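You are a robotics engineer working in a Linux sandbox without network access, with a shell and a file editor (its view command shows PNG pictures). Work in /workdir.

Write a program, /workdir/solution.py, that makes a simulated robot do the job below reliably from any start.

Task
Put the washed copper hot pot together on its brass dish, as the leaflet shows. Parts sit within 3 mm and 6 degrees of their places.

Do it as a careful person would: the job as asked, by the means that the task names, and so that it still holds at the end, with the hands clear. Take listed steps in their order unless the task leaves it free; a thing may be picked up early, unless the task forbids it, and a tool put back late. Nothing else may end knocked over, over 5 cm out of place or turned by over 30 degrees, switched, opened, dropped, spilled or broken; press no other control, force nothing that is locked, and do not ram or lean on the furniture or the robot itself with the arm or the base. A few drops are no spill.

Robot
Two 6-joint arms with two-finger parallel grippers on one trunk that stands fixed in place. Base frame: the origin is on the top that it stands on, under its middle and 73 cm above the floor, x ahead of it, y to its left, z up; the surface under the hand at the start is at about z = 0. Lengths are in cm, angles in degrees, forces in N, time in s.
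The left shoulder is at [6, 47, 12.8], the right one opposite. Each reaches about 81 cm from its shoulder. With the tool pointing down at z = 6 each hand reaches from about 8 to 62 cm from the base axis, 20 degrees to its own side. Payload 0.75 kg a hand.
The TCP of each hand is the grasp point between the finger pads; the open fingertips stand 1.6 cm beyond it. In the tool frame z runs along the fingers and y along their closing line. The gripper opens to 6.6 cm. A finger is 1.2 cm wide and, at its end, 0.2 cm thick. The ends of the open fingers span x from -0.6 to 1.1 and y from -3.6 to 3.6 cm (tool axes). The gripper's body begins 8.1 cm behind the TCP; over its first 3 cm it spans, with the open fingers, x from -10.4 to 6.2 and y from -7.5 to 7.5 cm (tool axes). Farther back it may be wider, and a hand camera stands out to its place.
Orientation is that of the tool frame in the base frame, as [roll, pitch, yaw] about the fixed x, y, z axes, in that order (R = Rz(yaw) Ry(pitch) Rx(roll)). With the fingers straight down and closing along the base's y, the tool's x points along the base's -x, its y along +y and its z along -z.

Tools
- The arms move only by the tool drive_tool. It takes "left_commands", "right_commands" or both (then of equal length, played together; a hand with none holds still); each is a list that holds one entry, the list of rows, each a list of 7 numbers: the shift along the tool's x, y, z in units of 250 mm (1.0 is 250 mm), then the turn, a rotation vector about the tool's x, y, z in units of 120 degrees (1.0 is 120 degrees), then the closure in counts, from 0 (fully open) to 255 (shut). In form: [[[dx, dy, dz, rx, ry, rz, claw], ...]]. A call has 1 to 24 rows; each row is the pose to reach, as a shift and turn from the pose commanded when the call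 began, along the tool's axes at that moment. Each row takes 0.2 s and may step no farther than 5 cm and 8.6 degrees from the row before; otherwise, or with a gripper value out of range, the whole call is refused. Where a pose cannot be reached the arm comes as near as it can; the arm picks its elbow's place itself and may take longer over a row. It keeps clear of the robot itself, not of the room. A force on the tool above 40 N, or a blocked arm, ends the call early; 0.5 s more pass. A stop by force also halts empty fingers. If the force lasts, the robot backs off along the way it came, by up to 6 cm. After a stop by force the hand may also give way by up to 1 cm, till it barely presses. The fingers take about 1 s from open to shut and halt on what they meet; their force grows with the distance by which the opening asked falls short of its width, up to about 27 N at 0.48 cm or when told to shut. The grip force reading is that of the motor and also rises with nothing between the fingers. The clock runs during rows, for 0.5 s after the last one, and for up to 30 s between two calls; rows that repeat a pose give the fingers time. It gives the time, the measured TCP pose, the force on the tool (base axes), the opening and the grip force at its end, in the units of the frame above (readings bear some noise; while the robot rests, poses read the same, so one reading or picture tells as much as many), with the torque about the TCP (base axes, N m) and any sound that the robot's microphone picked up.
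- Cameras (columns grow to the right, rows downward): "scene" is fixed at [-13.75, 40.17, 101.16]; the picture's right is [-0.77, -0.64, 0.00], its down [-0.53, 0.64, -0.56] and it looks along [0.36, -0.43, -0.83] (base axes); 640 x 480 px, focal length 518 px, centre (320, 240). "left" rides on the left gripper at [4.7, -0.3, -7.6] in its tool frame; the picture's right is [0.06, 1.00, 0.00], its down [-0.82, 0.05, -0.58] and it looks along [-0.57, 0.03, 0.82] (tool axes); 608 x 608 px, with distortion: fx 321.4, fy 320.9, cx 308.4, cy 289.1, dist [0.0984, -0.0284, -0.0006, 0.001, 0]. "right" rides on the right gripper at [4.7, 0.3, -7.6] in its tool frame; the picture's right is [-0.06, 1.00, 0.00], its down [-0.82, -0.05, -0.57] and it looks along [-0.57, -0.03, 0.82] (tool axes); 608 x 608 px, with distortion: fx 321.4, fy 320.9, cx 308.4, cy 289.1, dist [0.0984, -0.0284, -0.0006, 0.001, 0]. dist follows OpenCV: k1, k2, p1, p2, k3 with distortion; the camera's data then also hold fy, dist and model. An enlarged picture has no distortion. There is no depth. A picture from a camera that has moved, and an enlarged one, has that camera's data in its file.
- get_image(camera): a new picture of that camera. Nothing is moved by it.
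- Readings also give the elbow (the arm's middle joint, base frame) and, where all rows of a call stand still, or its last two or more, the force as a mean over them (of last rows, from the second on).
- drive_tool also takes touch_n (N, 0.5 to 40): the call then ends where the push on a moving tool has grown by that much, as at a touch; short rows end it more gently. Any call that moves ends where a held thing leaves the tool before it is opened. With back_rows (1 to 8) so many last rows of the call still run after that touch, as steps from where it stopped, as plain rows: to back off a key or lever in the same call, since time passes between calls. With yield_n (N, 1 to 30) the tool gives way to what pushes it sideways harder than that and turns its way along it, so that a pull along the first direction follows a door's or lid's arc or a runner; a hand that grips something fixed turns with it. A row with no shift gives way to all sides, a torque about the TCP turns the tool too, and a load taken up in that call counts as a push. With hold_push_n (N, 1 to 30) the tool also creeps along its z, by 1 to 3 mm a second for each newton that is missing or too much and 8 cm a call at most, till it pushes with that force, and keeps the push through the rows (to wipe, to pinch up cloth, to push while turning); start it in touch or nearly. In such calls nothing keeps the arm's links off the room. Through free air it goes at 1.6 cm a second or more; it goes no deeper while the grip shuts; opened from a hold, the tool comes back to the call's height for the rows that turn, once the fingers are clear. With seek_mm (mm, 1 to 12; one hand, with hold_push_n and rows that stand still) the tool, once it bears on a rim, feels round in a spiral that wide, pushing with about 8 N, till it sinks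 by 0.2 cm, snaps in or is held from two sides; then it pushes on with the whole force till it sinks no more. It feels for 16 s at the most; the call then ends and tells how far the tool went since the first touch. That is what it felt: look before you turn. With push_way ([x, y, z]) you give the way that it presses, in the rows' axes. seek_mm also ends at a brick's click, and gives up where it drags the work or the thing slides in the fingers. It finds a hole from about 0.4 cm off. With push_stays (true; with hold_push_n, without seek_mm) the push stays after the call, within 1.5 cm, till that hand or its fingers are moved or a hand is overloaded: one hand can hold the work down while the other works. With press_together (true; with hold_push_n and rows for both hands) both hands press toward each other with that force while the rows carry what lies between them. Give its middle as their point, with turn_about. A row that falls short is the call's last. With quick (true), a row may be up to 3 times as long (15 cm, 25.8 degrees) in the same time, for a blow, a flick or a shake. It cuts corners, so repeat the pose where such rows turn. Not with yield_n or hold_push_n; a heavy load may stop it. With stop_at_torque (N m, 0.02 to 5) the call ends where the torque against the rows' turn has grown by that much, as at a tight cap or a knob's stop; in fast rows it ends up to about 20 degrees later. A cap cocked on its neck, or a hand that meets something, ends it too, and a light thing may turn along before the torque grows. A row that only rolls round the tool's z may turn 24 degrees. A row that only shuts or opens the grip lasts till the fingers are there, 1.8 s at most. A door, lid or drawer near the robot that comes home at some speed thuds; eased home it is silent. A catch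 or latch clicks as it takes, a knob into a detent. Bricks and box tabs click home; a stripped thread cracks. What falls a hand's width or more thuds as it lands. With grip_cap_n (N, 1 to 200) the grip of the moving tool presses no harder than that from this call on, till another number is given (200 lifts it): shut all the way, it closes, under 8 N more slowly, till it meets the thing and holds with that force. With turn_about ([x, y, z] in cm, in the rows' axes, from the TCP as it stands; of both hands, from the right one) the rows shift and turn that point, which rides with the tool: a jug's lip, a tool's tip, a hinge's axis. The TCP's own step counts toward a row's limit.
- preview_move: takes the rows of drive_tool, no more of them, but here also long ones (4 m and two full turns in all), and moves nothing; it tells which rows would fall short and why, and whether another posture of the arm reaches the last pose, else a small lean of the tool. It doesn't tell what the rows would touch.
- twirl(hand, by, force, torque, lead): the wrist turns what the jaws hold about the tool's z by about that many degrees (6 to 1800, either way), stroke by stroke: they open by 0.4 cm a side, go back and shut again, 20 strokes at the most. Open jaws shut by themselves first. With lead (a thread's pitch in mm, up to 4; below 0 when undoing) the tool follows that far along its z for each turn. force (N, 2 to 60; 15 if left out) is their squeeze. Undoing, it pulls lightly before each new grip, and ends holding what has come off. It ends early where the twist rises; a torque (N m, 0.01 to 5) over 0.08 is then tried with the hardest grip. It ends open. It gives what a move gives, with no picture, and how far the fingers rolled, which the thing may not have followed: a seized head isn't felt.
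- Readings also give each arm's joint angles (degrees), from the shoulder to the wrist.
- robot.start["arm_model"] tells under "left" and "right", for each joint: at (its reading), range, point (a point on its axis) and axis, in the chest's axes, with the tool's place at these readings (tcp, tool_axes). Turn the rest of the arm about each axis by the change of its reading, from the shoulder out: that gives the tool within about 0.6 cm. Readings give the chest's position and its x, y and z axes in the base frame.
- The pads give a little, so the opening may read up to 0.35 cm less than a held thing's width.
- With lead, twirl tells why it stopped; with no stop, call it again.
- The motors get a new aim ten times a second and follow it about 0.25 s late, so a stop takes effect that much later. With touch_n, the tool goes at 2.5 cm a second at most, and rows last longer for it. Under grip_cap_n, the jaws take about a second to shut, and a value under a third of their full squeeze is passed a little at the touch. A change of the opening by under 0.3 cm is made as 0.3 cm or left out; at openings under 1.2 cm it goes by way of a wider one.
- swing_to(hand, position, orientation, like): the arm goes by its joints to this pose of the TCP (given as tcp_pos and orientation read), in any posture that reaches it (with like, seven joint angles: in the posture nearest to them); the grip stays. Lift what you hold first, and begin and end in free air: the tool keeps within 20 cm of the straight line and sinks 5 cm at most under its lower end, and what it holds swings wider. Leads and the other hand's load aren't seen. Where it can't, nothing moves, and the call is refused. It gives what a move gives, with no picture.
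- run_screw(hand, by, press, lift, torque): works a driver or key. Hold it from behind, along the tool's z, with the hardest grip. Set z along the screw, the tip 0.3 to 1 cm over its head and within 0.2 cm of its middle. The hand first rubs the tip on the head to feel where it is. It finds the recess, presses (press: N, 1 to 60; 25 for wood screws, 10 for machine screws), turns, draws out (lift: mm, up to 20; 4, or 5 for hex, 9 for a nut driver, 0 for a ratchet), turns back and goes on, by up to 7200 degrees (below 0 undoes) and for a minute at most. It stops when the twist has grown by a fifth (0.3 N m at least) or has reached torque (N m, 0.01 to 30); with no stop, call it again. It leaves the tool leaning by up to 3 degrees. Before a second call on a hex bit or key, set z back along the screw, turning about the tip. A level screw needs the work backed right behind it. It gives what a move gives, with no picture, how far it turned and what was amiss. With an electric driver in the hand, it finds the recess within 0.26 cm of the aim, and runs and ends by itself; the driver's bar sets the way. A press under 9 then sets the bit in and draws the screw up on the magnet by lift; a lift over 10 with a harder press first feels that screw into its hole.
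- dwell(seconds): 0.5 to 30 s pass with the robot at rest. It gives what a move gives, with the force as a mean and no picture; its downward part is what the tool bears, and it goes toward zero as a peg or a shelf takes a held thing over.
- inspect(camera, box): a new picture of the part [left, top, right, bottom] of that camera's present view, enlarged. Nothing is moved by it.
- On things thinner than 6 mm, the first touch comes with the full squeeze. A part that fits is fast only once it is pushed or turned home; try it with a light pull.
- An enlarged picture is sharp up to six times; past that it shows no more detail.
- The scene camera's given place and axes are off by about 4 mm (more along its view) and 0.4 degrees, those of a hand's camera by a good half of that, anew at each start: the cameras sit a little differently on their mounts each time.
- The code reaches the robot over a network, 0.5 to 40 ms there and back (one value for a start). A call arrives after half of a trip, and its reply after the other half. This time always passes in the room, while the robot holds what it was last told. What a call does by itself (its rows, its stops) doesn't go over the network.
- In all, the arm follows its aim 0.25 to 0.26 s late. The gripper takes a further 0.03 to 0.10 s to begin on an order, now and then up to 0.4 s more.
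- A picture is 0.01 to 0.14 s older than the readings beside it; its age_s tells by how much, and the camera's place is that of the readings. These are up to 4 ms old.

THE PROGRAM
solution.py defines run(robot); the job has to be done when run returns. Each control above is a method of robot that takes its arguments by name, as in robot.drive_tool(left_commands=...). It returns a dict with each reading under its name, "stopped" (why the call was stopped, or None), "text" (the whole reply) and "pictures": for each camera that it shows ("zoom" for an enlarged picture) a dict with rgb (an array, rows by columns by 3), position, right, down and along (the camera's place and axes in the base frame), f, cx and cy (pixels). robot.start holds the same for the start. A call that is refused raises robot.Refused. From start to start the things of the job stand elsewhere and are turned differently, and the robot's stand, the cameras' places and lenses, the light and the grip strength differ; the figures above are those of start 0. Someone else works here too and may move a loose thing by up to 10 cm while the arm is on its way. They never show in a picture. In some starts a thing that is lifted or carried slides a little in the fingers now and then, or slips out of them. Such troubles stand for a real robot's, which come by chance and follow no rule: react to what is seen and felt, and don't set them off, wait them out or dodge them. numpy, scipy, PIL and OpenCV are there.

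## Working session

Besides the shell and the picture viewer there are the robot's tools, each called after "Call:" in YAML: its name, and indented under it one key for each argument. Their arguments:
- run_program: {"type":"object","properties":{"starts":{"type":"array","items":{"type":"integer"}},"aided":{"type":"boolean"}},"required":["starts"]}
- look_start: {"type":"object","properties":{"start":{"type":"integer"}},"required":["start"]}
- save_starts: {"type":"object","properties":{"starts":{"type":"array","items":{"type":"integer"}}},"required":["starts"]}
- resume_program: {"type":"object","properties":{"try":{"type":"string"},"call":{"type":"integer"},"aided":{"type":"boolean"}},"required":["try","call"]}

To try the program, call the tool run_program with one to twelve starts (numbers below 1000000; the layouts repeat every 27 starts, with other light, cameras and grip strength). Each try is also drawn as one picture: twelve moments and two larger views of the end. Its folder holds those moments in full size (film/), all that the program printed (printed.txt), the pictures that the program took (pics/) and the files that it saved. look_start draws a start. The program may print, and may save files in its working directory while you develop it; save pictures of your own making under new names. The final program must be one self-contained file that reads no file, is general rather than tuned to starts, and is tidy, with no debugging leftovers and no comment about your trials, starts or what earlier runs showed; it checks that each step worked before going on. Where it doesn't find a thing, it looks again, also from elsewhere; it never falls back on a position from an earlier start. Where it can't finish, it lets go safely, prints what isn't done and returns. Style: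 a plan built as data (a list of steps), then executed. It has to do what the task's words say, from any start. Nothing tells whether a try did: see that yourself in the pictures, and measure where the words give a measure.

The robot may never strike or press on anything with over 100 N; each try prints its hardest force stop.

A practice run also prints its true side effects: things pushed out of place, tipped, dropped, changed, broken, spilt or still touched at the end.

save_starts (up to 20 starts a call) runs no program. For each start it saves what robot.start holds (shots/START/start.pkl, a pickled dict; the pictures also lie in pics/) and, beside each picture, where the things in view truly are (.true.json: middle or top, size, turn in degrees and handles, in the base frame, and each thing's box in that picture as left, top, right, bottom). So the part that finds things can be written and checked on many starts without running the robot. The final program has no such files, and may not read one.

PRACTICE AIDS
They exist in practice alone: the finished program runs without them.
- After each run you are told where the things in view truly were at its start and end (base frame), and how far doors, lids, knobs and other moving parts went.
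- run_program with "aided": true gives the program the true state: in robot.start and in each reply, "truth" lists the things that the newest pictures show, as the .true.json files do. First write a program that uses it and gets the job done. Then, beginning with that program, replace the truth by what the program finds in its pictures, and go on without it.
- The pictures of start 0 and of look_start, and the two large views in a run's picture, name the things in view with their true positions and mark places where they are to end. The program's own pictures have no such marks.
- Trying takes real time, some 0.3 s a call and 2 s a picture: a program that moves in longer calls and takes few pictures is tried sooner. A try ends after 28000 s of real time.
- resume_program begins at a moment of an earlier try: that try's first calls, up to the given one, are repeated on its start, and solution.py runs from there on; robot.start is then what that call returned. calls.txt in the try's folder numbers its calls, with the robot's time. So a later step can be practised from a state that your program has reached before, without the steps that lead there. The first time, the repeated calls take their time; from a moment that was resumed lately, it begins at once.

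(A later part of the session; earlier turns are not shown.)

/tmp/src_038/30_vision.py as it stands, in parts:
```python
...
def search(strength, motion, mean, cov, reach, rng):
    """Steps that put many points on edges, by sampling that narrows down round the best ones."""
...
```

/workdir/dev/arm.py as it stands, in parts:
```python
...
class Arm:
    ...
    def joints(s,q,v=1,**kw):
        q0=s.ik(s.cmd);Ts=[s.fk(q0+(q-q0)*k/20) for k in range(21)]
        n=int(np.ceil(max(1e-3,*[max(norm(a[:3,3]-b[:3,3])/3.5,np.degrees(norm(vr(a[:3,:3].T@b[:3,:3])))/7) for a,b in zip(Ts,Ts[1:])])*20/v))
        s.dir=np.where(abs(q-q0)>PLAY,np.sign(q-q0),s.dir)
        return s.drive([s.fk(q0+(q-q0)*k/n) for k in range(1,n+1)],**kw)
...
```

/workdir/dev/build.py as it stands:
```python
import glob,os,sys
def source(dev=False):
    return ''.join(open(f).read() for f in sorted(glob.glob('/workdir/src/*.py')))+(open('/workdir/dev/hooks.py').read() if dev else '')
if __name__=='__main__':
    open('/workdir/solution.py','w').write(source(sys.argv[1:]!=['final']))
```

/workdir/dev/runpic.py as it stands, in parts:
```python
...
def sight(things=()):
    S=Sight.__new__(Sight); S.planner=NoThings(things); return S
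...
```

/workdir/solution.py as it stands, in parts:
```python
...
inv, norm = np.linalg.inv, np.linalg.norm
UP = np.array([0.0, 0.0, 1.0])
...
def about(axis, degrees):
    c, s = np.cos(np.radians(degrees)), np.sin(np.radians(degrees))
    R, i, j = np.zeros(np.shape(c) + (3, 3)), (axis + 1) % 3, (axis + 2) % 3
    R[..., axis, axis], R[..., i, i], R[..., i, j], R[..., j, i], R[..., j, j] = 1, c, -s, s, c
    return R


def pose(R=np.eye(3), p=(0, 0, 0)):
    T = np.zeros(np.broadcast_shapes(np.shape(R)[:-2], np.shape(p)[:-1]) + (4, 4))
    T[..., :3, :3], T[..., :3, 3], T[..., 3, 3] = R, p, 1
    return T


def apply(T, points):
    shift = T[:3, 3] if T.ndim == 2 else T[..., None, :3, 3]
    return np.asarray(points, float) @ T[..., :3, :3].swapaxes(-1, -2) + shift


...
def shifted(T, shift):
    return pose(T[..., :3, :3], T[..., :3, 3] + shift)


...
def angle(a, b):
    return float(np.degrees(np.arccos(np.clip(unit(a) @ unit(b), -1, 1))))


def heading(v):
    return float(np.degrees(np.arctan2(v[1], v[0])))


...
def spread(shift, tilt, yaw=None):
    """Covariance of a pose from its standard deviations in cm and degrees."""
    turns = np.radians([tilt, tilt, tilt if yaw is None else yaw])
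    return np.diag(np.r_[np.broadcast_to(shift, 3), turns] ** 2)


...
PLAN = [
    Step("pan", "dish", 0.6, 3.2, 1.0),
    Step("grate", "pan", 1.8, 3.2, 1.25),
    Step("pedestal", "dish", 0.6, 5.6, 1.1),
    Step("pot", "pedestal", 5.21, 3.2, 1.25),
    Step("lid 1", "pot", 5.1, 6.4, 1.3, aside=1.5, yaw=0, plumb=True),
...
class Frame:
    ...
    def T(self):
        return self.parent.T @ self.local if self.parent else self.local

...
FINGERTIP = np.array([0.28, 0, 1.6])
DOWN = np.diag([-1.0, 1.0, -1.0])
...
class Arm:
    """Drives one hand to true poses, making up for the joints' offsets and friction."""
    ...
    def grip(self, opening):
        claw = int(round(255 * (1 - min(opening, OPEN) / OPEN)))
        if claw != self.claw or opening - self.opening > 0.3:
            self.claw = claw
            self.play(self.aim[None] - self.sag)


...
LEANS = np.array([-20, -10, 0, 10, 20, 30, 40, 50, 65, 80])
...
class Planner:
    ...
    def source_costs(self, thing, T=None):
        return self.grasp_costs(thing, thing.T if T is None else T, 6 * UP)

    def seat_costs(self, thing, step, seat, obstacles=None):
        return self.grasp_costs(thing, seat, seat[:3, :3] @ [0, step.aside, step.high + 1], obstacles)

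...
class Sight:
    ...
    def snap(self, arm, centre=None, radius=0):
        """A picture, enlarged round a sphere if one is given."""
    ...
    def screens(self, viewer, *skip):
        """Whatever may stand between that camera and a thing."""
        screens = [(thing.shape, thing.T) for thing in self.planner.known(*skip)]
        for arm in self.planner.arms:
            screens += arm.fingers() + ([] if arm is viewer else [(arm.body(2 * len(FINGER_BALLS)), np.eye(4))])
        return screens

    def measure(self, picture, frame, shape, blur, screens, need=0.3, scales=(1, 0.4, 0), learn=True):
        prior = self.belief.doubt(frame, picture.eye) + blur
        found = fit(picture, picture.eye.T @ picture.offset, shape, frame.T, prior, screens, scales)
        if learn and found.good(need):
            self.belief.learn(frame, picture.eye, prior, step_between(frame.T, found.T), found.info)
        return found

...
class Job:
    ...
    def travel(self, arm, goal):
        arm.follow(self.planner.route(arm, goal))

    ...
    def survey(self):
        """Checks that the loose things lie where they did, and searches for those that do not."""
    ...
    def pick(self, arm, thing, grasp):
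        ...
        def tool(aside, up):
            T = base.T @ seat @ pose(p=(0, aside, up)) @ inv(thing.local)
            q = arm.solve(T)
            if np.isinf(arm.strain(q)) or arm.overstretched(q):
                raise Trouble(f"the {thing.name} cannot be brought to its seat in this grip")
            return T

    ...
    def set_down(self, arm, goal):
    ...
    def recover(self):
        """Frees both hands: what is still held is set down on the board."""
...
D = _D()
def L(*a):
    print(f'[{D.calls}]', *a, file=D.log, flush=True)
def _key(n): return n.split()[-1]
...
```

```bash
cd /workdir; for r in 039_start545 039_start549; do echo == $r; awk '/PICK pot/,/PLUMB/' runs/$r/log.txt | grep -v -E "fit [lrs] (lid|pipe|damper|pan|grate|dish|pedestal)|match|glide off" | cut -c1-190 | head -110; done
```

```text
== 039_start545
[165] PICK pot right lean -50 [ 38.61 -16.71   0.8 ] tilt 0 q [  23.   29.   94.   58.   63. -116.] t 335.6
[165]   route right 28 to [ 41.12 -25.58  19.67] zmax 26.0 q [  10.   21.   85.   50.   83. -109.]
[166]      drive right 14 open 6.59 grip 0.1 F [-8.0, -0.3, -3.3] tcp [35.87, -38.86, 23.73] [([38.9, -16.7, 5.8], 0)]
[167]      drive right 14 open 6.59 grip 0.0 F [-10.4, -1.7, -2.4] tcp [41.05, -25.45, 20.42] [([38.9, -16.7, 5.8], 0)]
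[167]   grip 6.6 -> 6.59
[168]    fit r pot OK  0.83/246/0.5 step [ 0.01 -0.03  0.02] [-0.1  0.  -0. ] chi 0.2 sd 0.27 0.83 0.83
[168]    handle yaw None
[169]      drive right 23 open 6.59 grip 0.0 F [-1.5, -0.6, 0.3] tcp [38.68, -16.16, 14.63] [([38.9, -16.7, 5.8], 0)]
[170]      drive right 10 open 6.59 grip 0.0 F [-0.8, 0.1, -0.5] tcp [39.13, -16.59, 13.89] [([38.9, -16.7, 5.8], 0)]
[170]   settle 2 calls, off [ 0.14 -0.03 -0.  ] 0.5 sag [ 0.04 -0.06  0.02 -0.2  -0.22  0.06]
[171]    fit r pot OK  0.84/150/0.3 step [ 0.01 -0.   -0.03] [-0.  0. -0.] chi 0.1 sd 0.22 0.84 0.84
[171]    handle yaw None
[171]   grip 6.6 -> 6.59
[171]   settle 0 calls, off [ 0.12 -0.03  0.02] 0.5 sag [ 0.04 -0.06  0.02 -0.2  -0.22  0.06]
[172]      drive right 19 open 6.59 grip 0.1 F [2.5, 1.0, 1.1] tcp [39.11, -16.58, 10.05] [([38.9, -16.7, 5.8], 0)]
[172]   settle 0 calls, off [ 0.09 -0.    0.06] 0.2 sag [ 0.04 -0.06  0.02 -0.2  -0.22  0.06]
[173]      drive right 1 open 4.35 grip 21.7 F [0.3, 0.4, 0.7] tcp [38.88, -16.38, 10.03] [([38.9, -16.9, 5.8], 0)]
[173]   grip 0 -> 4.35
[174]      drive right 6 open 4.19 grip 23.8 F [1.5, 1.3, -13.6] tcp [38.54, -16.57, 11.32] [([38.6, -17.5, 6.7], 2)]
[174] TROUBLE in pick the pot left the fingers
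[174] RECOVER
[174]   grip 6.59 -> 6.59
[174]   grip 6.6 -> 6.59
[175]   grip 4.19 -> 4.21
[177]   grip 6.6 -> 6.59
[177] SURVEY
[177]   route right 28 to [ 26.99 -47.    25.81] zmax 25.8 q [  0. -17.  99.   0.  96.  -2.]
[183]    fit s pot OK  0.70/338/0.7 step [-0.21  0.26  0.23] [ 0.1  0.1 -0. ] chi 0.5 sd 6.55
[183]    handle yaw None
[183]  ADOPT pot scene [ 37.91 -17.46   5.85] tilt 0
[183]  overlook right [ 37.91 -17.46   5.85] lost []
[183]   route right 14 to [ 28.55 -25.86  28.62] zmax 28.6 q [ 43. -12.  93.   0.  76.  -5.]
[184]   grip 6.6 -> 6.59
[185]    fit r pot OK  0.78/498/1.0 step [ 0.1  -0.11 -0.05] [-0.  -0.1 -0. ] chi 0.3 sd 0.39
[185]    handle yaw -88.82518364489079
[185] PICK pot right lean -50 [ 37.91 -17.47   0.85] tilt 0 q [ 63.  38.  80. -47.  83. 119.] t 378.1
[185]   route right 25 to [ 31.37 -11.13  15.21] zmax 28.1 q [ 73.  40.  65. -43.  98. 117.]
[186]      drive right 13 open 6.59 grip 0.0 F [-3.0, -9.1, -4.5] tcp [30.13, -17.98, 22.01] [([38.3, -17.6, 5.8], 0)]
[187]      drive right 12 open 6.59 grip 0.1 F [-2.2, -9.5, -1.4] tcp [31.17, -10.7, 15.5] [([38.3, -17.6, 5.8], 0)]
[187]   grip 6.6 -> 6.59
[188]    fit r pot OK  0.70/391/0.9 step [ 0.04 -0.07  0.  ] [ 0.1 -0.3 -0. ] chi 0.4 sd 0.26 0.70 0.70
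[188]    handle yaw None
[189]      drive right 21 open 6.59 grip 0.0 F [4.6, 9.2, -1.5] tcp [37.89, -16.83, 13.6] [([38.3, -17.6, 5.8], 0)]
[190]      drive right 9 open 6.59 grip 0.0 F [3.0, 6.7, -1.7] tcp [37.99, -17.16, 13.65] [([38.3, -17.6, 5.8], 0)]
[190]   settle 2 calls, off [ 0.04  0.01 -0.07] 0.2 sag [-0.07 -0.72  0.31 -0.17 -0.18 -0.05]
[191]    fit r pot OK  0.81/153/0.3 step [-0.02 -0.1  -0.02] [-0.2 -0.   0. ] chi 0.5 sd 0.22 0.81 0.81
[191]    handle yaw None
[191]   grip 6.6 -> 6.59
[191]   settle 0 calls, off [ 0.07  0.08 -0.05] 0.2 sag [-0.07 -0.72  0.31 -0.17 -0.18 -0.05]
[192]      drive right 19 open 6.59 grip 0.1 F [-4.1, -7.7, -1.0] tcp [37.91, -17.4, 10.23] [([38.3, -17.6, 5.8], 0)]
[193]      drive right 9 open 6.59 grip 0.0 F [4.7, 8.6, -1.6] tcp [37.94, -17.28, 9.84] [([38.3, -17.6, 5.8], 0)]
[193]   settle 1 calls, off [ 0.04 -0.04 -0.  ] 0.2 sag [-0.05 -0.68  0.24 -0.12 -0.1  -0.14]
[194]      drive right 1 open 4.56 grip 26.1 F [3.5, 6.2, 0.2] tcp [37.94, -17.28, 9.85] [([38.3, -17.6, 5.8], 0)]
[194]   grip 0 -> 4.56
[195]      drive right 6 open 4.56 grip 26.1 F [2.2, 3.7, -13.2] tcp [37.71, -17.46, 11.55] [([37.9, -17.9, 7.5], 1)]
[196]      drive right 10 open 4.56 grip 25.4 F [1.5, 3.8, -9.1] tcp [37.82, -17.33, 12.24] [([38.1, -17.7, 8.2], 1)]
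[196]   settle 1 calls, off [-0.1  -0.1  -0.61] 1.0 sag [ 0.02 -1.24 -0.19 -0.86  0.08  0.13]
[196] PLACE pot right
[196]   route right 51 to [35.38  8.91 18.83] zmax 21.2 q [ 64.  37.  63. -10.  29.  11.]
[197]      drive right 17 open 4.56 grip 26.0 F [-6.5, -10.0, -9.4] tcp [38.29, -12.16, 22.07] [([37.6, -12.3, 17.9], 12)]
[198]      drive right 17 open 4.56 grip 25.8 F [-4.4, -4.7, -4.9] tcp [37.72, -0.08, 22.51] [([37.3, -0.6, 18.1], 6)]
[199]      drive right 17 open 4.56 grip 25.9 F [1.1, 2.0, 1.1] tcp [35.31, 8.96, 20.46] [([35.9, 9.1, 15.8], 9)]
[199]   route left 27 to [37.56 25.91 19.72] zmax 25.9 q [-11.  11.  98. -49.  76. 110.]
[200]      drive left 14 open 6.59 grip 0.0 F [0.2, 0.6, 4.1] tcp [34.22, 38.57, 23.05] [([35.8, 9.1, 15.7], 9)]
[201]      drive left 13 open 6.59 grip 0.1 F [-7.7, 1.7, -1.7] tcp [36.87, 26.17, 19.63] [([35.8, 9.1, 15.5], 9)]
[201]   grip 6.6 -> 6.59
[202]    fit l pot OK  0.56/320/0.9 step [ 0.51  0.75 -0.38] [ 6.8 -3.6  0.1] chi 4.1 sd 0.29 0.56 0.56
[203]    fit r pot OK  0.78/226/0.5 step [ 0.27  0.64 -0.05] [ 0.6 -0.7 -0. ] chi 4.7 sd 0.15
[203]   watch None rel [0.44 0.84 3.95] tilt 8.5 yaw 29.1 sd [0.08 0.12 0.06] misfit [0.94 5.48] []
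[204]      drive right 15 open 4.56 grip 25.9 F [-3.2, -6.6, -6.3] tcp [35.22, 9.39, 19.83] [([35.4, 9.0, 15.2], 0)]
[204]   settle 1 calls, off [-0.16 -0.11  0.11] 0.3 sag [-0.08 -0.96 -0.33  0.11 -0.83 -0.04]
[205]      drive right 10 open 4.56 grip 25.5 F [-1.6, -4.0, -5.5] tcp [35.5, 9.45, 18.89] [([35.7, 9.1, 14.2], 1)]
[206]      drive right 10 open 4.56 grip 25.5 F [-1.5, -3.5, -5.4] tcp [35.46, 9.49, 17.97] [([35.7, 9.1, 13.3], 1)]
[207]      drive right 9 open 4.56 grip 25.4 F [-0.8, 0.8, -7.9] tcp [35.41, 9.48, 17.39] [([35.6, 9.1, 12.7], 0)]
[208]      drive right 9 open 4.56 grip 26.0 F [3.8, 8.8, -4.3] tcp [35.48, 9.49, 17.4] [([35.7, 9.1, 12.8], 0)]
[209]      drive right 9 open 4.56 grip 25.6 F [0.0, 1.5, -7.6] tcp [35.37, 9.42, 17.35] [([35.5, 9.0, 12.7], 0)]
[210]      drive right 9 open 4.56 grip 26.2 F [7.1, 14.5, -4.7] tcp [35.36, 9.59, 17.5] [([35.5, 9.2, 12.9], 1)]
[211]      drive right 9 open 4.56 grip 25.8 F [2.5, 6.6, -7.3] tcp [35.32, 9.32, 17.28] [([35.5, 8.9, 12.6], 0)]
[211]   settle 6 calls, off [-0.09 -0.24 -0.48] 0.8 sag [-0.1  -1.76 -0.34  0.18 -0.7  -0.06]
[212]    fit l pot OK  0.68/409/0.9 step [0.1  0.12 0.28] [ 0.4 -0.2  0. ] chi 1.7 sd 0.19 0.68 0.68
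[213]    fit r pot OK  0.77/219/0.5 step [0.1  0.1  0.19] [ 0.1 -0.1  0. ] chi 2.7 sd 0.09
[213]   watch None rel [ 0.06 -0.13  1.04] tilt 0.4 yaw 29.7 sd [0.05 0.08 0.05] misfit [0.15 1.1 ] []
[214]      drive right 16 open 4.56 grip 25.6 F [-0.4, -1.9, -7.4] tcp [35.39, 9.34, 16.55] [([35.6, 8.9, 11.9], 0)]
[215]      drive right 14 open 4.56 grip 25.7 F [-1.2, -2.1, -7.0] tcp [35.36, 9.38, 16.3] [([35.6, 9.0, 11.7], 1)]
[216]    fit l pot OK  0.65/425/1.0 step [-0.01 -0.05  0.02] [-0.2  0.1 -0. ] chi 0.4 sd 0.14 0.65 0.65
[217]    fit r pot OK  0.77/223/0.5 step [-0.02 -0.04 -0.01] [-0.1 -0.   0. ] chi 0.6 sd 0.08
[217]   watch None rel [0.02 0.02 0.06] tilt 0.6 yaw 29.0 sd [0.04 0.07 0.05] misfit [0.03 0.17] []
[217]   centre
[218]      drive right 12 open 4.56 grip 25.8 F [1.6, 1.1, -5.4] tcp [35.24, 9.45, 16.57] [([35.4, 9.0, 11.9], 0)]
[219]    fit l pot OK  0.66/424/0.9 step [-0.02 -0.01 -0.  ] [-0.   0.1 -0. ] chi 0.2 sd 0.12 0.66 0.66
[220]    fit r pot OK  0.77/221/0.5 step [0.01 0.02 0.  ] [-0. -0.  0.] chi 0.3 sd 0.07
[220]   watch None rel [-0.06  0.06  0.33] tilt 0.4 yaw 29.9 sd [0.04 0.07 0.04] misfit [0.08 0.4 ] []
[220]   centred [ 0.03 -0.01]
[220]   release
[221]      drive right 1 open 6.59 grip 0.1 F [-0.4, -1.4, -5.2] tcp [35.34, 9.61, 17.04] [([35.5, 9.2, 11.6], 0)]
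[221]   grip 6.6 -> 6.59
[222]      drive right 8 open 6.59 grip 0.0 F [0.7, 1.7, -5.1] tcp [35.46, 9.74, 22.09] [([35.5, 9.2, 11.6], 0)]
[222]   grip 6.6 -> 6.59
[223]    fit l pot OK  0.68/449/1.0 step [ 0.06  0.07 -0.34] [-0.3  0.3 -0.1] chi 1.9 sd 0.19 0.68 0.67
[224]    fit r pot OK  0.79/149/0.3 step [-0.03 -0.    0.03] [ 0. -0.  0.] chi 0.3 sd 0.14
[224]   watch None rel [-0.03  0.15  0.01] tilt 0.1 yaw 29.9 sd [0.04 0.07 0.04] misfit [0.15 0.04] []
[224] SURVEY
[224]   route left 27 to [26.99 47.   25.81] zmax 25.8 q [ -0. -16.  99.   2.  97.   3.]
[226]   route right 29 to [ 26.99 -47.    25.81] zmax 25.8 q [  0. -17.  99.   0.  96.  -2.]
[232] PLUMB [('pedestal', array([ 0.07, -0.08])), ('pot', array([0.09, 0.08]))]
== 039_start549
[140] PICK pot right lean -50 [ 40.6  -14.85   0.81] tilt 0 q [  24.   40.   77.   50.   77. -118.] t 282.1
[140]   route right 31 to [ 45.13 -22.89  18.18] zmax 25.8 q [  13.   38.   64.   46.   95. -113.]
[141]      drive right 16 open 6.6 grip 0.0 F [-8.2, -1.1, -2.3] tcp [37.91, -37.93, 21.89] [([40.5, -15.1, 5.8], 0)]
[142]      drive right 15 open 6.6 grip 0.1 F [-12.3, -3.4, -2.3] tcp [44.62, -22.84, 17.95] [([40.5, -15.1, 5.8], 0)]
[142]   grip 6.6 -> 6.6
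[143]    fit r pot OK  0.79/324/0.7 step [ 0.02 -0.23  0.05] [-0.2 -0.2  0. ] chi 0.9 sd 0.28 0.79 0.79
[143]    handle yaw None
[144]      drive right 22 open 6.6 grip 0.0 F [6.2, 2.7, 1.0] tcp [40.12, -14.82, 13.44] [([40.5, -15.1, 5.8], 0)]
[145]      drive right 9 open 6.6 grip 0.0 F [-0.7, -0.8, -2.1] tcp [40.16, -14.99, 13.18] [([40.5, -15.1, 5.8], 0)]
[145]   settle 2 calls, off [-0.15  0.05 -0.23] 0.3 sag [ 0.09 -0.33 -0.08 -0.21 -0.13  0.35]
[146]    fit r pot OK  0.79/170/0.4 step [-0.04 -0.08  0.  ] [-0.1  0.1 -0. ] chi 0.4 sd 0.22 0.79 0.79
[146]    handle yaw None
[146]   grip 6.6 -> 6.6
[146]   settle 0 calls, off [-0.13  0.11 -0.23] 0.3 sag [ 0.09 -0.33 -0.08 -0.21 -0.13  0.35]
[147]      drive right 19 open 6.6 grip 0.1 F [6.3, 2.9, 0.1] tcp [40.15, -15.02, 9.75] [([40.5, -15.1, 5.8], 0)]
[147]   settle 0 calls, off [-0.1   0.08  0.17] 0.1 sag [ 0.09 -0.33 -0.08 -0.21 -0.13  0.35]
[148]      drive right 1 open 4.42 grip 29.4 F [-0.5, 0.8, 0.1] tcp [40.22, -15.03, 9.74] [([40.5, -15.1, 5.8], 0)]
[148]   grip 0 -> 4.42
[149]      drive right 6 open 4.42 grip 28.5 F [2.9, 0.4, -13.3] tcp [40.0, -15.24, 11.05] [([40.1, -15.4, 7.1], 2)]
[150]      drive right 11 open 4.42 grip 28.5 F [-3.8, -1.5, -8.7] tcp [40.19, -15.14, 11.84] [([40.4, -15.3, 7.9], 1)]
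[150]   settle 1 calls, off [-0.09 -0.06 -0.73] 1.1 sag [-0.02 -1.09 -0.42  0.42 -0.13  0.13]
[150] PLACE pot right
[150]   route right 37 to [35.71  6.54 18.84] zmax 22.1 q [61. 33. 69.  2. 28. -7.]
[151]      drive right 19 open 4.42 grip 28.9 F [-6.6, -6.2, -8.4] tcp [39.32, -6.04, 22.18] [([39.3, -6.9, 18.2], 3)]
[152]      drive right 18 open 4.4 grip 28.9 F [4.6, 8.3, -3.4] tcp [35.59, 6.59, 18.83] [([36.1, 7.1, 14.8], 19)]
[152]   route left 28 to [38.12 22.68 19.53] zmax 25.3 q [-14.  14.  96. -53.  73. 106.]
[153]      drive left 14 open 6.58 grip 0.0 F [-6.6, 1.6, -3.8] tcp [34.2, 37.61, 23.1] [([36.1, 7.0, 14.7], 19)]
[154]      drive left 14 open 6.58 grip 0.0 F [-8.2, 2.6, -2.4] tcp [37.92, 22.83, 20.58] [([36.1, 7.0, 14.7], 19)]
[154]   grip 6.6 -> 6.58
[155]    fit l pot BAD 0.17/304/0.8 step [-0.13 -0.03  0.55] [ 2.6  0.1 -0. ] chi 2.1 sd 0.30 0.17 0.32
[156]    fit r pot BAD 0.17/236/0.5 step [ 0.4  -0.16  0.02] [-3.8 -3.3  0. ] chi 2.4 sd 0.23 0.17 0.15
[156] TROUBLE in watch the pot was not seen over its seat
[156] RECOVER
[157]   grip 6.58 -> 6.58
[158]   grip 6.6 -> 6.58
[159] SETDOWN [ 42.2 -12.    0.8]
[159]   route right 27 to [ 42.19 -11.97  12.83] zmax 22.1 q [  27.   35.   79.   53.   67. -105.]
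[160]      drive right 14 open 4.4 grip 28.9 F [15.4, 13.4, -3.3] tcp [41.49, -6.16, 21.25] [([41.5, -6.4, 17.2], 7)]
[161]      drive right 13 open 4.4 grip 29.0 F [0.7, 0.1, -0.7] tcp [42.1, -12.04, 13.72] [([42.3, -11.3, 9.7], 19)]
[162]    fit r pot BAD 0.12/232/0.5 step [-0.14 -0.01  0.05] [-2.5  0.5 -0.1] chi 1.0 sd 0.23 0.12 0.13
[163]      drive right 12 open 4.4 grip 29.0 F [4.3, 2.2, -4.1] tcp [42.03, -11.92, 11.65] [([42.1, -11.2, 7.6], 18)]
[164]      drive right 9 open 4.4 grip 28.6 F [-3.3, -0.8, -6.1] tcp [41.91, -12.0, 10.81] [([41.9, -11.3, 6.8], 18)]
[164]   settle 2 calls, off [-0.01 -0.01 -0.18] 0.4 sag [ 0.04 -0.56 -0.54  0.33  0.08  0.18]
[165]      drive right 16 open 4.4 grip 28.5 F [0.5, 3.7, 5.0] tcp [41.39, -10.74, 10.27] [([41.6, -10.5, 6.3], 8)]
[165]   release
[166]      drive right 1 open 6.6 grip 0.0 F [3.4, 0.6, 3.0] tcp [41.99, -11.59, 9.99] [([41.5, -9.7, 5.8], 0)]
[166]   grip 6.6 -> 6.6
[167]      drive right 8 open 6.6 grip 0.0 F [0.5, 1.4, -6.6] tcp [41.96, -11.45, 14.21] [([41.5, -9.7, 5.8], 0)]
[167]   grip 6.6 -> 6.6
[167] SURVEY
[167]   route left 28 to [27.   47.   25.79] zmax 25.8 q [  1. -17. 100.  -2.  97.   2.]
[169]   route right 28 to [ 27.   -47.    25.79] zmax 25.8 q [  1. -16.  99.  -1.  98.  -3.]
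[175]    fit s pot OK  0.81/501/1.0 step [-0.53  0.58 -0.31] [-2.1  0.6  0.1] chi 1.6 sd 0.61
[175]    handle yaw None
[175]    fit s pot OK  0.80/469/0.9 step [-0.53  0.59 -0.31] [-2.1  0.6  0.1] chi 1.6 sd 0.61
[175]    handle yaw None
[175] PICK pot right lean -50 [ 41.83 -10.41   1.59] tilt 2 q [ 63.  37.  81. -58.  62. 103.] t 361.8
[175]   route right 20 to [32.81 -8.75 20.45] zmax 25.9 q [ 74.  28.  75. -52.  80.  97.]
[176]      drive right 20 open 6.6 grip 0.0 F [-2.8, -10.6, -2.6] tcp [32.33, -8.47, 21.74] [([41.5, -9.7, 5.8], 0)]
[176]   grip 6.6 -> 6.6
[177]    fit r pot OK  0.76/219/0.5 step [-0.14  0.93 -0.67] [-1.9  0.   0.1] chi 2.0 sd 0.62 0.76 0.76
[177]    handle yaw None
[178]      drive right 13 open 6.6 grip 0.1 F [-4.9, -9.9, -0.5] tcp [39.14, -8.74, 15.98] [([41.5, -9.7, 5.8], 0)]
[179]      drive right 12 open 6.6 grip 0.0 F [-2.5, -3.4, 0.4] tcp [41.55, -9.15, 14.88] [([41.5, -9.7, 5.8], 0)]
[180]      drive right 10 open 6.6 grip 0.0 F [0.6, 3.3, -0.2] tcp [41.78, -9.31, 14.28] [([41.5, -9.7, 5.8], 0)]
[180]   settle 3 calls, off [0.08 0.11 0.2 ] 0.5 sag [-0.21 -0.02  0.08 -0.06 -0.26 -0.24]
[181]    fit r pot OK  0.79/158/0.3 step [-0.05 -0.02 -0.12] [-0.1  0.1  0. ] chi 0.6 sd 0.25 0.79 0.79
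[181]    handle yaw None
[181]   grip 6.6 -> 6.6
[181]   settle 0 calls, off [0.12 0.12 0.32] 0.6 sag [-0.21 -0.02  0.08 -0.06 -0.26 -0.24]
[182]      drive right 20 open 6.6 grip 0.0 F [-0.1, 0.6, 1.1] tcp [41.71, -9.49, 10.02] [([41.5, -9.7, 5.8], 0)]
[182]   settle 0 calls, off [ 0.04 -0.06 -0.11] 0.2 sag [-0.21 -0.02  0.08 -0.06 -0.26 -0.24]
[183]      drive right 1 open 4.42 grip 29.1 F [0.7, 1.7, 0.9] tcp [41.67, -9.48, 10.03] [([41.5, -9.8, 5.8], 0)]
[183]   grip 0 -> 4.42
[184]      drive right 6 open 4.42 grip 28.8 F [1.9, 3.2, -12.5] tcp [41.44, -9.65, 10.81] [([41.1, -10.1, 6.6], 2)]
[185]      drive right 12 open 4.42 grip 29.1 F [1.8, 4.5, -9.0] tcp [41.61, -9.68, 11.87] [([41.4, -10.0, 7.7], 1)]
[186]      drive right 10 open 4.42 grip 28.8 F [1.1, -0.1, -9.2] tcp [41.65, -9.48, 13.13] [([41.5, -9.8, 8.9], 1)]
[186]   settle 2 calls, off [-0.02 -0.04 -0.01] 0.1 sag [-0.03 -1.47 -0.5  -0.77 -0.03 -0.03]
[186] PLACE pot right
[186]   route right 39 to [35.77  6.38 18.86] zmax 21.2 q [61. 34. 69.  2. 28. -8.]
[187]      drive right 20 open 4.42 grip 28.5 F [-0.6, 0.2, -9.0] tcp [39.56, -2.43, 21.26] [([38.7, -3.0, 17.3], 8)]
[188]      drive right 19 open 4.42 grip 28.8 F [4.3, 8.4, -2.6] tcp [35.46, 6.6, 19.23] [([35.7, 6.5, 15.5], 7)]
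[188]   route left 28 to [38.21 22.49 19.54] zmax 26.3 q [-14.  14.  95. -53.  73. 106.]
[189]      drive left 14 open 6.58 grip 0.1 F [-6.0, 0.5, -2.8] tcp [34.51, 37.6, 23.62] [([35.7, 6.5, 15.4], 7)]
[190]      drive left 14 open 6.58 grip 0.1 F [-6.9, 3.7, -1.2] tcp [37.78, 22.84, 20.63] [([35.7, 6.5, 15.4], 7)]
[190]   grip 6.6 -> 6.58
[191]    fit l pot OK  0.52/290/0.8 step [ 0.38  0.58 -0.01] [ 6.5 -2.6  0.1] chi 3.1 sd 0.30 0.52 0.52
[192]    fit r pot OK  0.77/235/0.5 step [0.11 0.43 0.  ] [ 0.7 -0.5 -0. ] chi 3.0 sd 0.15
[192]   watch None rel [0.07 0.6  3.87] tilt 7.3 yaw 0.1 sd [0.07 0.1  0.06] misfit [0.6  5.19] []
[193]      drive right 14 open 4.42 grip 28.1 F [-3.2, -4.7, -6.8] tcp [35.67, 6.82, 19.37] [([35.7, 6.4, 15.6], 1)]
[194]      drive right 10 open 4.42 grip 28.8 F [-3.9, -7.5, -7.3] tcp [35.76, 7.05, 18.49] [([35.7, 6.5, 14.7], 0)]
[194]   settle 2 calls, off [ 0.05 -0.03 -0.1 ] 0.3 sag [ 0.03 -0.5  -0.89  0.13 -0.32 -0.17]
[195]      drive right 10 open 4.42 grip 28.5 F [0.3, 0.1, -4.5] tcp [35.77, 7.08, 17.67] [([35.7, 6.6, 13.9], 1)]
[196]      drive right 10 open 4.42 grip 29.1 F [0.2, -0.2, -3.2] tcp [35.7, 7.17, 16.81] [([35.7, 6.7, 13.1], 1)]
[197]      drive right 9 open 4.42 grip 28.1 F [2.6, 3.3, -3.9] tcp [35.72, 7.11, 16.36] [([35.7, 6.6, 12.6], 0)]
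[198]      drive right 9 open 4.42 grip 28.7 F [-0.9, -0.3, -8.9] tcp [35.55, 7.14, 16.23] [([35.5, 6.6, 12.5], 0)]
[199]      drive right 9 open 4.42 grip 28.7 F [2.2, 4.0, -7.3] tcp [35.66, 7.18, 16.36] [([35.7, 6.7, 12.6], 0)]
[200]      drive right 9 open 4.42 grip 28.6 F [1.1, 4.8, -7.4] tcp [35.63, 7.12, 16.3] [([35.6, 6.6, 12.5], 0)]
[201]      drive right 9 open 4.42 grip 28.5 F [6.9, 12.7, -5.6] tcp [35.79, 7.01, 16.31] [([35.8, 6.5, 12.6], 0)]
[201]   settle 6 calls, off [ 0.1  -0.09 -0.33] 0.5 sag [-0.16 -1.44 -0.44  0.69 -0.56 -0.49]
[202]    fit l pot OK  0.61/423/0.9 step [-0.01  0.08 -0.07] [0.4 0.  0. ] chi 0.6 sd 0.19 0.61 0.61
[203]    fit r pot OK  0.76/233/0.5 step [0.   0.04 0.08] [-0.  -0.3  0. ] chi 1.1 sd 0.09
[203]   watch None rel [ 0.17 -0.07  0.87] tilt 0.1 yaw -0.6 sd [0.05 0.08 0.05] misfit [0.19 0.89] []
[204]      drive right 9 open 4.42 grip 28.2 F [1.8, 2.6, -8.8] tcp [35.64, 7.1, 16.61] [([35.6, 6.6, 12.9], 0)]
[204]   settle 1 calls, off [-0.04 -0.06 -0.07] 0.2 sag [-0.12 -1.38 -0.6   0.51 -0.46 -0.31]
[205]    fit l pot OK  0.63/415/0.9 step [-0.02 -0.02 -0.  ] [-0.   0.1  0. ] chi 0.2 sd 0.13 0.63 0.63
[206]    fit r pot OK  0.76/230/0.5 step [-0.01  0.    0.02] [-0.1 -0.2  0. ] chi 0.5 sd 0.07
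[206]   watch None rel [ 0.   -0.11  1.2 ] tilt 0.1 yaw 0.0 sd [0.04 0.07 0.05] misfit [0.11 1.21] []
[207]      drive right 17 open 4.42 grip 28.8 F [0.1, 1.3, -4.5] tcp [35.72, 7.2, 16.06] [([35.7, 6.8, 12.3], 2)]
[208]      drive right 16 open 4.42 grip 28.9 F [2.4, 4.3, -0.2] tcp [35.74, 7.18, 16.05] [([35.8, 6.8, 12.3], 3)]
```

```bash
cd /workdir; export OMP_NUM_THREADS=1; cat > dev/potgrip.py <<'EOF'
import glob,re,sys,collections,numpy as np
rows=[]
for f in sorted(glob.glob('runs/02[6-9]_*/log.txt')+glob.glob('runs/0[3-9]*_*/log.txt')):
    cur=None
    for l in open(f):
        m=re.search(r'PICK (\w+)( \d)? (\w+) lean (\S+) .* q \[(.*)\]',l)
        if m:
            cur=None
            if m[1]=='pot': cur=dict(run=f.split('/')[1],arm=m[3],lean=-int(m[4]),q=np.array(m[5].split(),float),open=None,tr='',tilt=None,kind=''); rows.append(cur)
        elif cur:
            if 'grip 0 ->' in l: cur['open']=float(l.split()[-1])
            elif 'PLACE' in l: cur['kind']='P'
            elif 'SETDOWN' in l and not cur['kind']: cur['kind']='S'
            elif 'watch None' in l and cur['tilt'] is None: cur['tilt']=float(re.search(r'tilt (\S+)',l)[1])
            elif 'TROUBLE' in l: cur['tr']=l.split('TROUBLE in')[1].strip()[:45]; cur=None
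            elif 'SURVEY' in l: cur=None
by=collections.defaultdict(list)
for r in rows:
    if r['open']: by[r['lean']].append(r)
for k,v in sorted(by.items()):
    print('lean',k,'n',len(v),'open',np.percentile([r['open'] for r in v],[0,10,50,90,100]).round(2),'tilt',np.percentile([r['tilt'] for r in v if r['tilt'] is not None] or [0],[50,75,90,100]).round(1),'trouble',sum(bool(r['tr']) for r in v))
    for r in v:
        if r['tr']: print('     ',r['run'],r['arm'],r['open'],r['kind'],r['tilt'],r['q'],r['tr'])
EOF
python3 dev/potgrip.py; ls runs/039_start545/v | sed -n '/pickpot/p'; ls runs/039_start549/v | sed -n '/pot/p' | head -8
```

```text
lean 0 n 22 open [4.41 4.42 4.45 4.58 4.58] tilt [1.2 1.6 2.3 2.4] trouble 1
      033_start403 right 4.43  None [ 9. 16. 98.  3. 66. -3.] glide the pot left the fingers
lean 10 n 14 open [4.4  4.4  4.43 4.57 4.58] tilt [1.5 1.8 1.9 2. ] trouble 0
lean 20 n 24 open [4.42 4.42 4.44 4.58 4.59] tilt [ 1.4  1.9  2.5 13.5] trouble 1
      036_start431 right 4.42 P None [ 25.   9. 109. -18.  53.  65.] place the pot left the fingers
lean 30 n 17 open [4.4  4.4  4.42 4.56 4.58] tilt [2.  2.8 7.2 8.6] trouble 1
      035_start425 right 4.4 P None [ 35.  21.  97. -34.  65.  98.] place the pot left the fingers
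lean 40 n 26 open [4.41 4.42 4.44 4.56 4.56] tilt [ 2.7  3.2 11.9 16.3] trouble 2
      036_start419 right 4.44 P 16.3 [  -6.   19.  104.   45.   67. -111.] place the pot cannot be brought to its seat i
      036_start419 right 4.44 P None [ 43.  25.  96. -49.  48.  91.] place the pot left the fingers
lean 50 n 30 open [4.35 4.42 4.44 4.56 4.56] tilt [ 8.2  9.6 13.8 17.4] trouble 13
      026_start235 right 4.43 P 13.6 [  10.   31.   92.   47.   83. -126.] glide the right arm was stopped on its way
      028_start235 right 4.43 P 15.3 [ 43.  24. 103. -51.  75. 127.] place the pot cannot be brought to its seat i
      028_start255 right 4.49 P 9.7 [   7.   26.  100.   49.   76. -125.] place the pot cannot be brought to its seat i
      028_start262 right 4.44  None [ 42.  24. 104. -52.  73. 127.] glide the pot left the fingers
      028_start282 right 4.55 P 7.9 [   7.   25.  100.   50.   74. -125.] place the pot cannot be brought to its seat i
      028_start282 left 4.56  None [-62.  50.  59.   7.  22.  -5.] glide the left arm was stopped on its way
      031_start302 right 4.42 P 17.4 [  23.   36.   84.   51.   76. -120.] place the pot cannot be brought to its seat i
      031_start307 right 4.44 P None [   6.   22.  106.   55.   67. -119.] place the pot left the fingers
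      031_start307 right 4.56 P None [ 51.  32.  90. -44.  86. 134.] place the pot left the fingers
      032_start329 right 4.56 P None [  23.   28.   97.   59.   60. -115.] place the pot left the fingers
      032_start360 right 4.42 P None [  25.   40.   78.   50.   77. -118.] watch the pot was not seen over its seat
      039_start545 right 4.35  None [  23.   29.   94.   58.   63. -116.] pick the pot left the fingers
      039_start549 right 4.42 P None [  24.   40.   77.   50.   77. -118.] watch the pot was not seen over its seat
0168_pickpot_r.jpg
0171_pickpot_r.jpg
0188_pickpot_r.jpg
0191_pickpot_r.jpg
0143_pickpot_r.jpg
0146_pickpot_r.jpg
0155_placepot_l.jpg
0156_placepot_r.jpg
0162_downpot_r.jpg
0177_pickpot_r.jpg
0181_pickpot_r.jpg
0191_placepot_l.jpg
```

```bash
cd /workdir; export OMP_NUM_THREADS=1; cat > dev/exp_pot.py <<'EOF'

# ================================================================ EXPERIMENT
def _grasp(lean, yaw, low, deep):
    s, c = np.sin(np.radians(lean)), np.cos(np.radians(lean))
    return pose(about(2, yaw)) @ pose(about(1, -lean) @ DOWN, (0, 0, low + 0.5 * abs(s) + deep * c)) @ pose(p=deep * UP - FINGERTIP)
def _exp(robot):
    job = Job(robot); job.survey()
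    pot = job.things['pot']; step = PLAN[3]
    seat = job.things['dish'].T @ pose(p=5.81 * UP)
    home = pot.T.copy(); arm = job.arms[1]
    send = Arm.send
    def spy(self, aims):
        for part in np.array_split(aims, -(-len(aims) // D.chunk)) if self.held else [aims]:
            r = send(self, part)
            if self.held:
                p = job.sight.snap(self)
                f = job.sight.measure(p, pot, pot.shape, spread(1.0, 8), job.sight.screens(self, pot), learn=False); D.alt = []
                m = inv(self.tool.T) @ f.T
                up = m[:3, 2]
                t = [t for t in D.truth if _key(t['name']) == 'pot']
                L('SPY', len(part), f'sup {f.support:.2f} lean {np.degrees(np.arctan2(-up[0], -up[2])):.1f} side {np.degrees(np.arcsin(up[1])):.1f} top', apply(m, (0, 0, 9.94)), 'readtilt', round(angle(pot.T[:3, 2], UP), 1), 'true', [x['tilt'] for x in t], 'open', self.opening, 'q', self.joints.read.round(), 'lag', (self.aim - self.joints.read).round(1))
        return r
    Arm.send = spy
    for lean, low, deep, chunk in (50, 7.4, 1.4, 24), (50, 7.4, 1.4, 5), (50, 6.4, 1.4, 24), (50, 6.6, 2.2, 24), (40, 7.4, 1.4, 24), (50, 7.4, 1.4, 24):
        try:
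            D.chunk = chunk
            job.survey()
            source = job.planner.source_costs(pot)[1, list(LEANS).index(lean)]
            target = job.planner.seat_costs(pot, step, seat)[1, list(LEANS).index(lean)]
            azs = heading(pot.T[:3, 3] - arm.shoulder[:3, 3]); 
            # the grasp turned about 50 degrees off the radial line, as the planner had it
            want = azs + 60; yaw = want - heading(pot.T[:3, 0])
            grasp = _grasp(lean, yaw, low, deep)
            goal = pose(about(2, heading(seat[:3, 3] - arm.shoulder[:3, 3]) - yaw), seat[:3, 3])
            back = pose(about(2, heading(pot.T[:3, 0])), (*home[:2, 3], 0.8))
            L('VARIANT', lean, low, deep, chunk)
            pot.grip = pot.grip._replace(low=low, deep=deep)
            job.pick(arm, pot, grasp)
            L('GO')
            job.travel(arm, shifted(goal, 3.2 * UP) @ inv(pot.local))
            L('BACK')
            job.set_down(arm, back)
        except Trouble as e:
            L('FAILED', e); job.planner.setbacks = 0
            try: job.recover()
            except Trouble as e: L('FAILED again', e)
_run = _exp
EOF
python3 dev/build.py; cat dev/exp_pot.py >> solution.py; python3 -c "import solution"
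```

```text
(no output)
```

Call:
run_program:
  starts: [545,549,329,360]
  aided: true

```text
start 545: the program ran to its end; ended at 396 s after 198 calls; force stops 0; side effects: none; picture: runs/040_start545/film.png
truly, at the start (base frame, cm): brass dish middle [35.5, 9.1, 1.7], turned -118.0 degrees; ash pan middle [11.6, 13.6, 1.3], turned -5.0 degrees; charcoal grate middle [15.0, -29.9, 1.2], turned 85.0 degrees; copper pedestal middle [29.8, 28.7, 3.8], turned 11.0 degrees; copper pot middle [38.9, -16.7, 5.8], turned -90.0 degrees; half lid middle [47.8, 46.9, 2.3], turned 174.0 degrees; half lid middle [23.1, 50.9, 2.3], turned 79.0 degrees; chimney pipe middle [24.5, -29.3, 4.1], turned -179.0 degrees; damper middle [20.2, -13.6, 2.4], turned -92.0 degrees; white prep board middle [34.5, 8.8, 0.4], turned -90.0 degrees; hot pot leaflet middle [65.0, 8.5, 13.3], turned -88.0 degrees
truly, at the end (base frame, cm): brass dish middle [35.5, 9.1, 1.7], turned -118.0 degrees; ash pan middle [11.6, 13.6, 1.3], turned -5.0 degrees; charcoal grate middle [15.0, -29.9, 1.2], turned 85.0 degrees; copper pedestal middle [29.8, 28.7, 3.8], turned 11.0 degrees; copper pot middle [39.2, -16.7, 5.8], turned -82.0 degrees; half lid middle [47.8, 46.9, 2.3], turned 174.0 degrees; half lid middle [23.1, 50.9, 2.3], turned 79.0 degrees; chimney pipe middle [24.5, -29.3, 4.1], turned -179.0 degrees; damper middle [20.2, -13.6, 2.4], turned -92.0 degrees; white prep board middle [34.5, 8.8, 0.4], turned -90.0 degrees; hot pot leaflet middle [65.0, 8.5, 13.3], turned -88.0 degrees
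calls 198 pics 82 wall 274 cpu 40 clock 395.5

start 549: the program ran to its end; ended at 395 s after 241 calls; force stops 0; side effects: none; picture: runs/040_start549/film.png
truly, at the start (base frame, cm): brass dish middle [35.6, 6.6, 1.7], turned 98.0 degrees; ash pan middle [17.5, -0.3, 1.9], turned 166.0 degrees; charcoal grate middle [17.4, 13.5, 1.3], turned 173.0 degrees; copper pedestal middle [43.6, 24.5, 3.8], turned 25.0 degrees; copper pot middle [40.5, -15.1, 5.8], turned -90.0 degrees; half lid middle [43.3, 46.4, 2.3], turned -179.0 degrees; half lid middle [24.8, 38.4, 2.3], turned -68.0 degrees; chimney pipe middle [26.5, -11.1, 4.1], turned 30.0 degrees; damper middle [20.4, -36.4, 2.2], turned -48.0 degrees; white prep board middle [36.0, 10.4, 0.4], turned -90.0 degrees; hot pot leaflet middle [67.3, 7.1, 13.3], turned -89.0 degrees
truly, at the end (base frame, cm): brass dish middle [35.6, 6.6, 1.7], turned 98.0 degrees; ash pan middle [17.5, -0.3, 1.9], turned 166.0 degrees; charcoal grate middle [17.4, 13.5, 1.3], turned 173.0 degrees; copper pedestal middle [43.6, 24.5, 3.8], turned 25.0 degrees; copper pot middle [40.7, -15.0, 5.8], turned -91.0 degrees; half lid middle [43.3, 46.4, 2.3], turned -179.0 degrees; half lid middle [24.8, 38.4, 2.3], turned -68.0 degrees; chimney pipe middle [26.5, -11.1, 4.1], turned 30.0 degrees; white prep board middle [36.0, 10.4, 0.4], turned -90.0 degrees; hot pot leaflet middle [67.3, 7.1, 13.3], turned -89.0 degrees
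calls 241 pics 109 wall 311 cpu 36 clock 395.2

start 329: the program ran to its end; ended at 385 s after 241 calls; force stops 0; side effects: none; picture: runs/040_start329/film.png
truly, at the start (base frame, cm): brass dish middle [35.5, 9.1, 1.7], turned -118.0 degrees; ash pan middle [11.6, 13.6, 1.3], turned -5.0 degrees; charcoal grate middle [15.0, -29.9, 1.2], turned 85.0 degrees; copper pedestal middle [29.8, 28.7, 3.8], turned 11.0 degrees; copper pot middle [38.9, -16.8, 5.8], turned -90.0 degrees; half lid middle [47.9, 46.9, 2.3], turned 174.0 degrees; half lid middle [23.1, 50.9, 2.3], turned 79.0 degrees; chimney pipe middle [24.5, -29.3, 4.1], turned -179.0 degrees; damper middle [20.2, -13.6, 2.4], turned -92.0 degrees; white prep board middle [34.5, 8.8, 0.4], turned -90.0 degrees; hot pot leaflet middle [65.0, 8.5, 13.3], turned -88.0 degrees
truly, at the end (base frame, cm): brass dish middle [35.5, 9.1, 1.7], turned -118.0 degrees; ash pan middle [11.6, 13.6, 1.3], turned -5.0 degrees; charcoal grate middle [15.0, -29.9, 1.2], turned 85.0 degrees; copper pedestal middle [29.8, 28.7, 3.8], turned 11.0 degrees; copper pot middle [38.9, -16.8, 5.8], turned -110.0 degrees; half lid middle [47.9, 46.9, 2.3], turned 174.0 degrees; half lid middle [23.1, 50.9, 2.3], turned 79.0 degrees; chimney pipe middle [24.5, -29.3, 4.1], turned -179.0 degrees; damper middle [20.2, -13.6, 2.4], turned -92.0 degrees; white prep board middle [34.5, 8.8, 0.4], turned -90.0 degrees; hot pot leaflet middle [65.0, 8.5, 13.3], turned -88.0 degrees
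calls 241 pics 110 wall 296 cpu 33 clock 385.0

start 360: the program ran to its end; ended at 692 s after 336 calls; force stops 0; side effects: none; picture: runs/040_start360/film.png
truly, at the start (base frame, cm): brass dish middle [35.6, 6.6, 1.7], turned 98.0 degrees; ash pan middle [17.5, -0.3, 1.9], turned 166.0 degrees; charcoal grate middle [17.4, 13.5, 1.3], turned 173.0 degrees; copper pedestal middle [43.6, 24.5, 3.8], turned 25.0 degrees; copper pot middle [40.5, -15.1, 5.8], turned -90.0 degrees; half lid middle [43.3, 46.4, 2.3], turned -179.0 degrees; half lid middle [24.8, 38.4, 2.3], turned -68.0 degrees; chimney pipe middle [26.5, -11.1, 4.1], turned 30.0 degrees; damper middle [20.4, -36.4, 2.2], turned -48.0 degrees; white prep board middle [36.0, 10.4, 0.4], turned -90.0 degrees; hot pot leaflet middle [67.3, 7.1, 13.3], turned -89.0 degrees
truly, at the end (base frame, cm): brass dish middle [35.6, 6.6, 1.7], turned 98.0 degrees; ash pan middle [17.5, -0.3, 1.9], turned 166.0 degrees; charcoal grate middle [17.4, 13.5, 1.3], turned 173.0 degrees; copper pedestal middle [43.6, 24.5, 3.8], turned 25.0 degrees; copper pot middle [39.2, -5.6, 6.6], turned -116.0 degrees; half lid middle [43.3, 46.4, 2.3], turned -179.0 degrees; half lid middle [24.8, 38.4, 2.3], turned -68.0 degrees; chimney pipe middle [26.5, -11.1, 4.1], turned 30.0 degrees; damper middle [20.4, -36.4, 2.2], turned -48.0 degrees
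calls 336 pics 129 wall 452 cpu 80 clock 692.4
```

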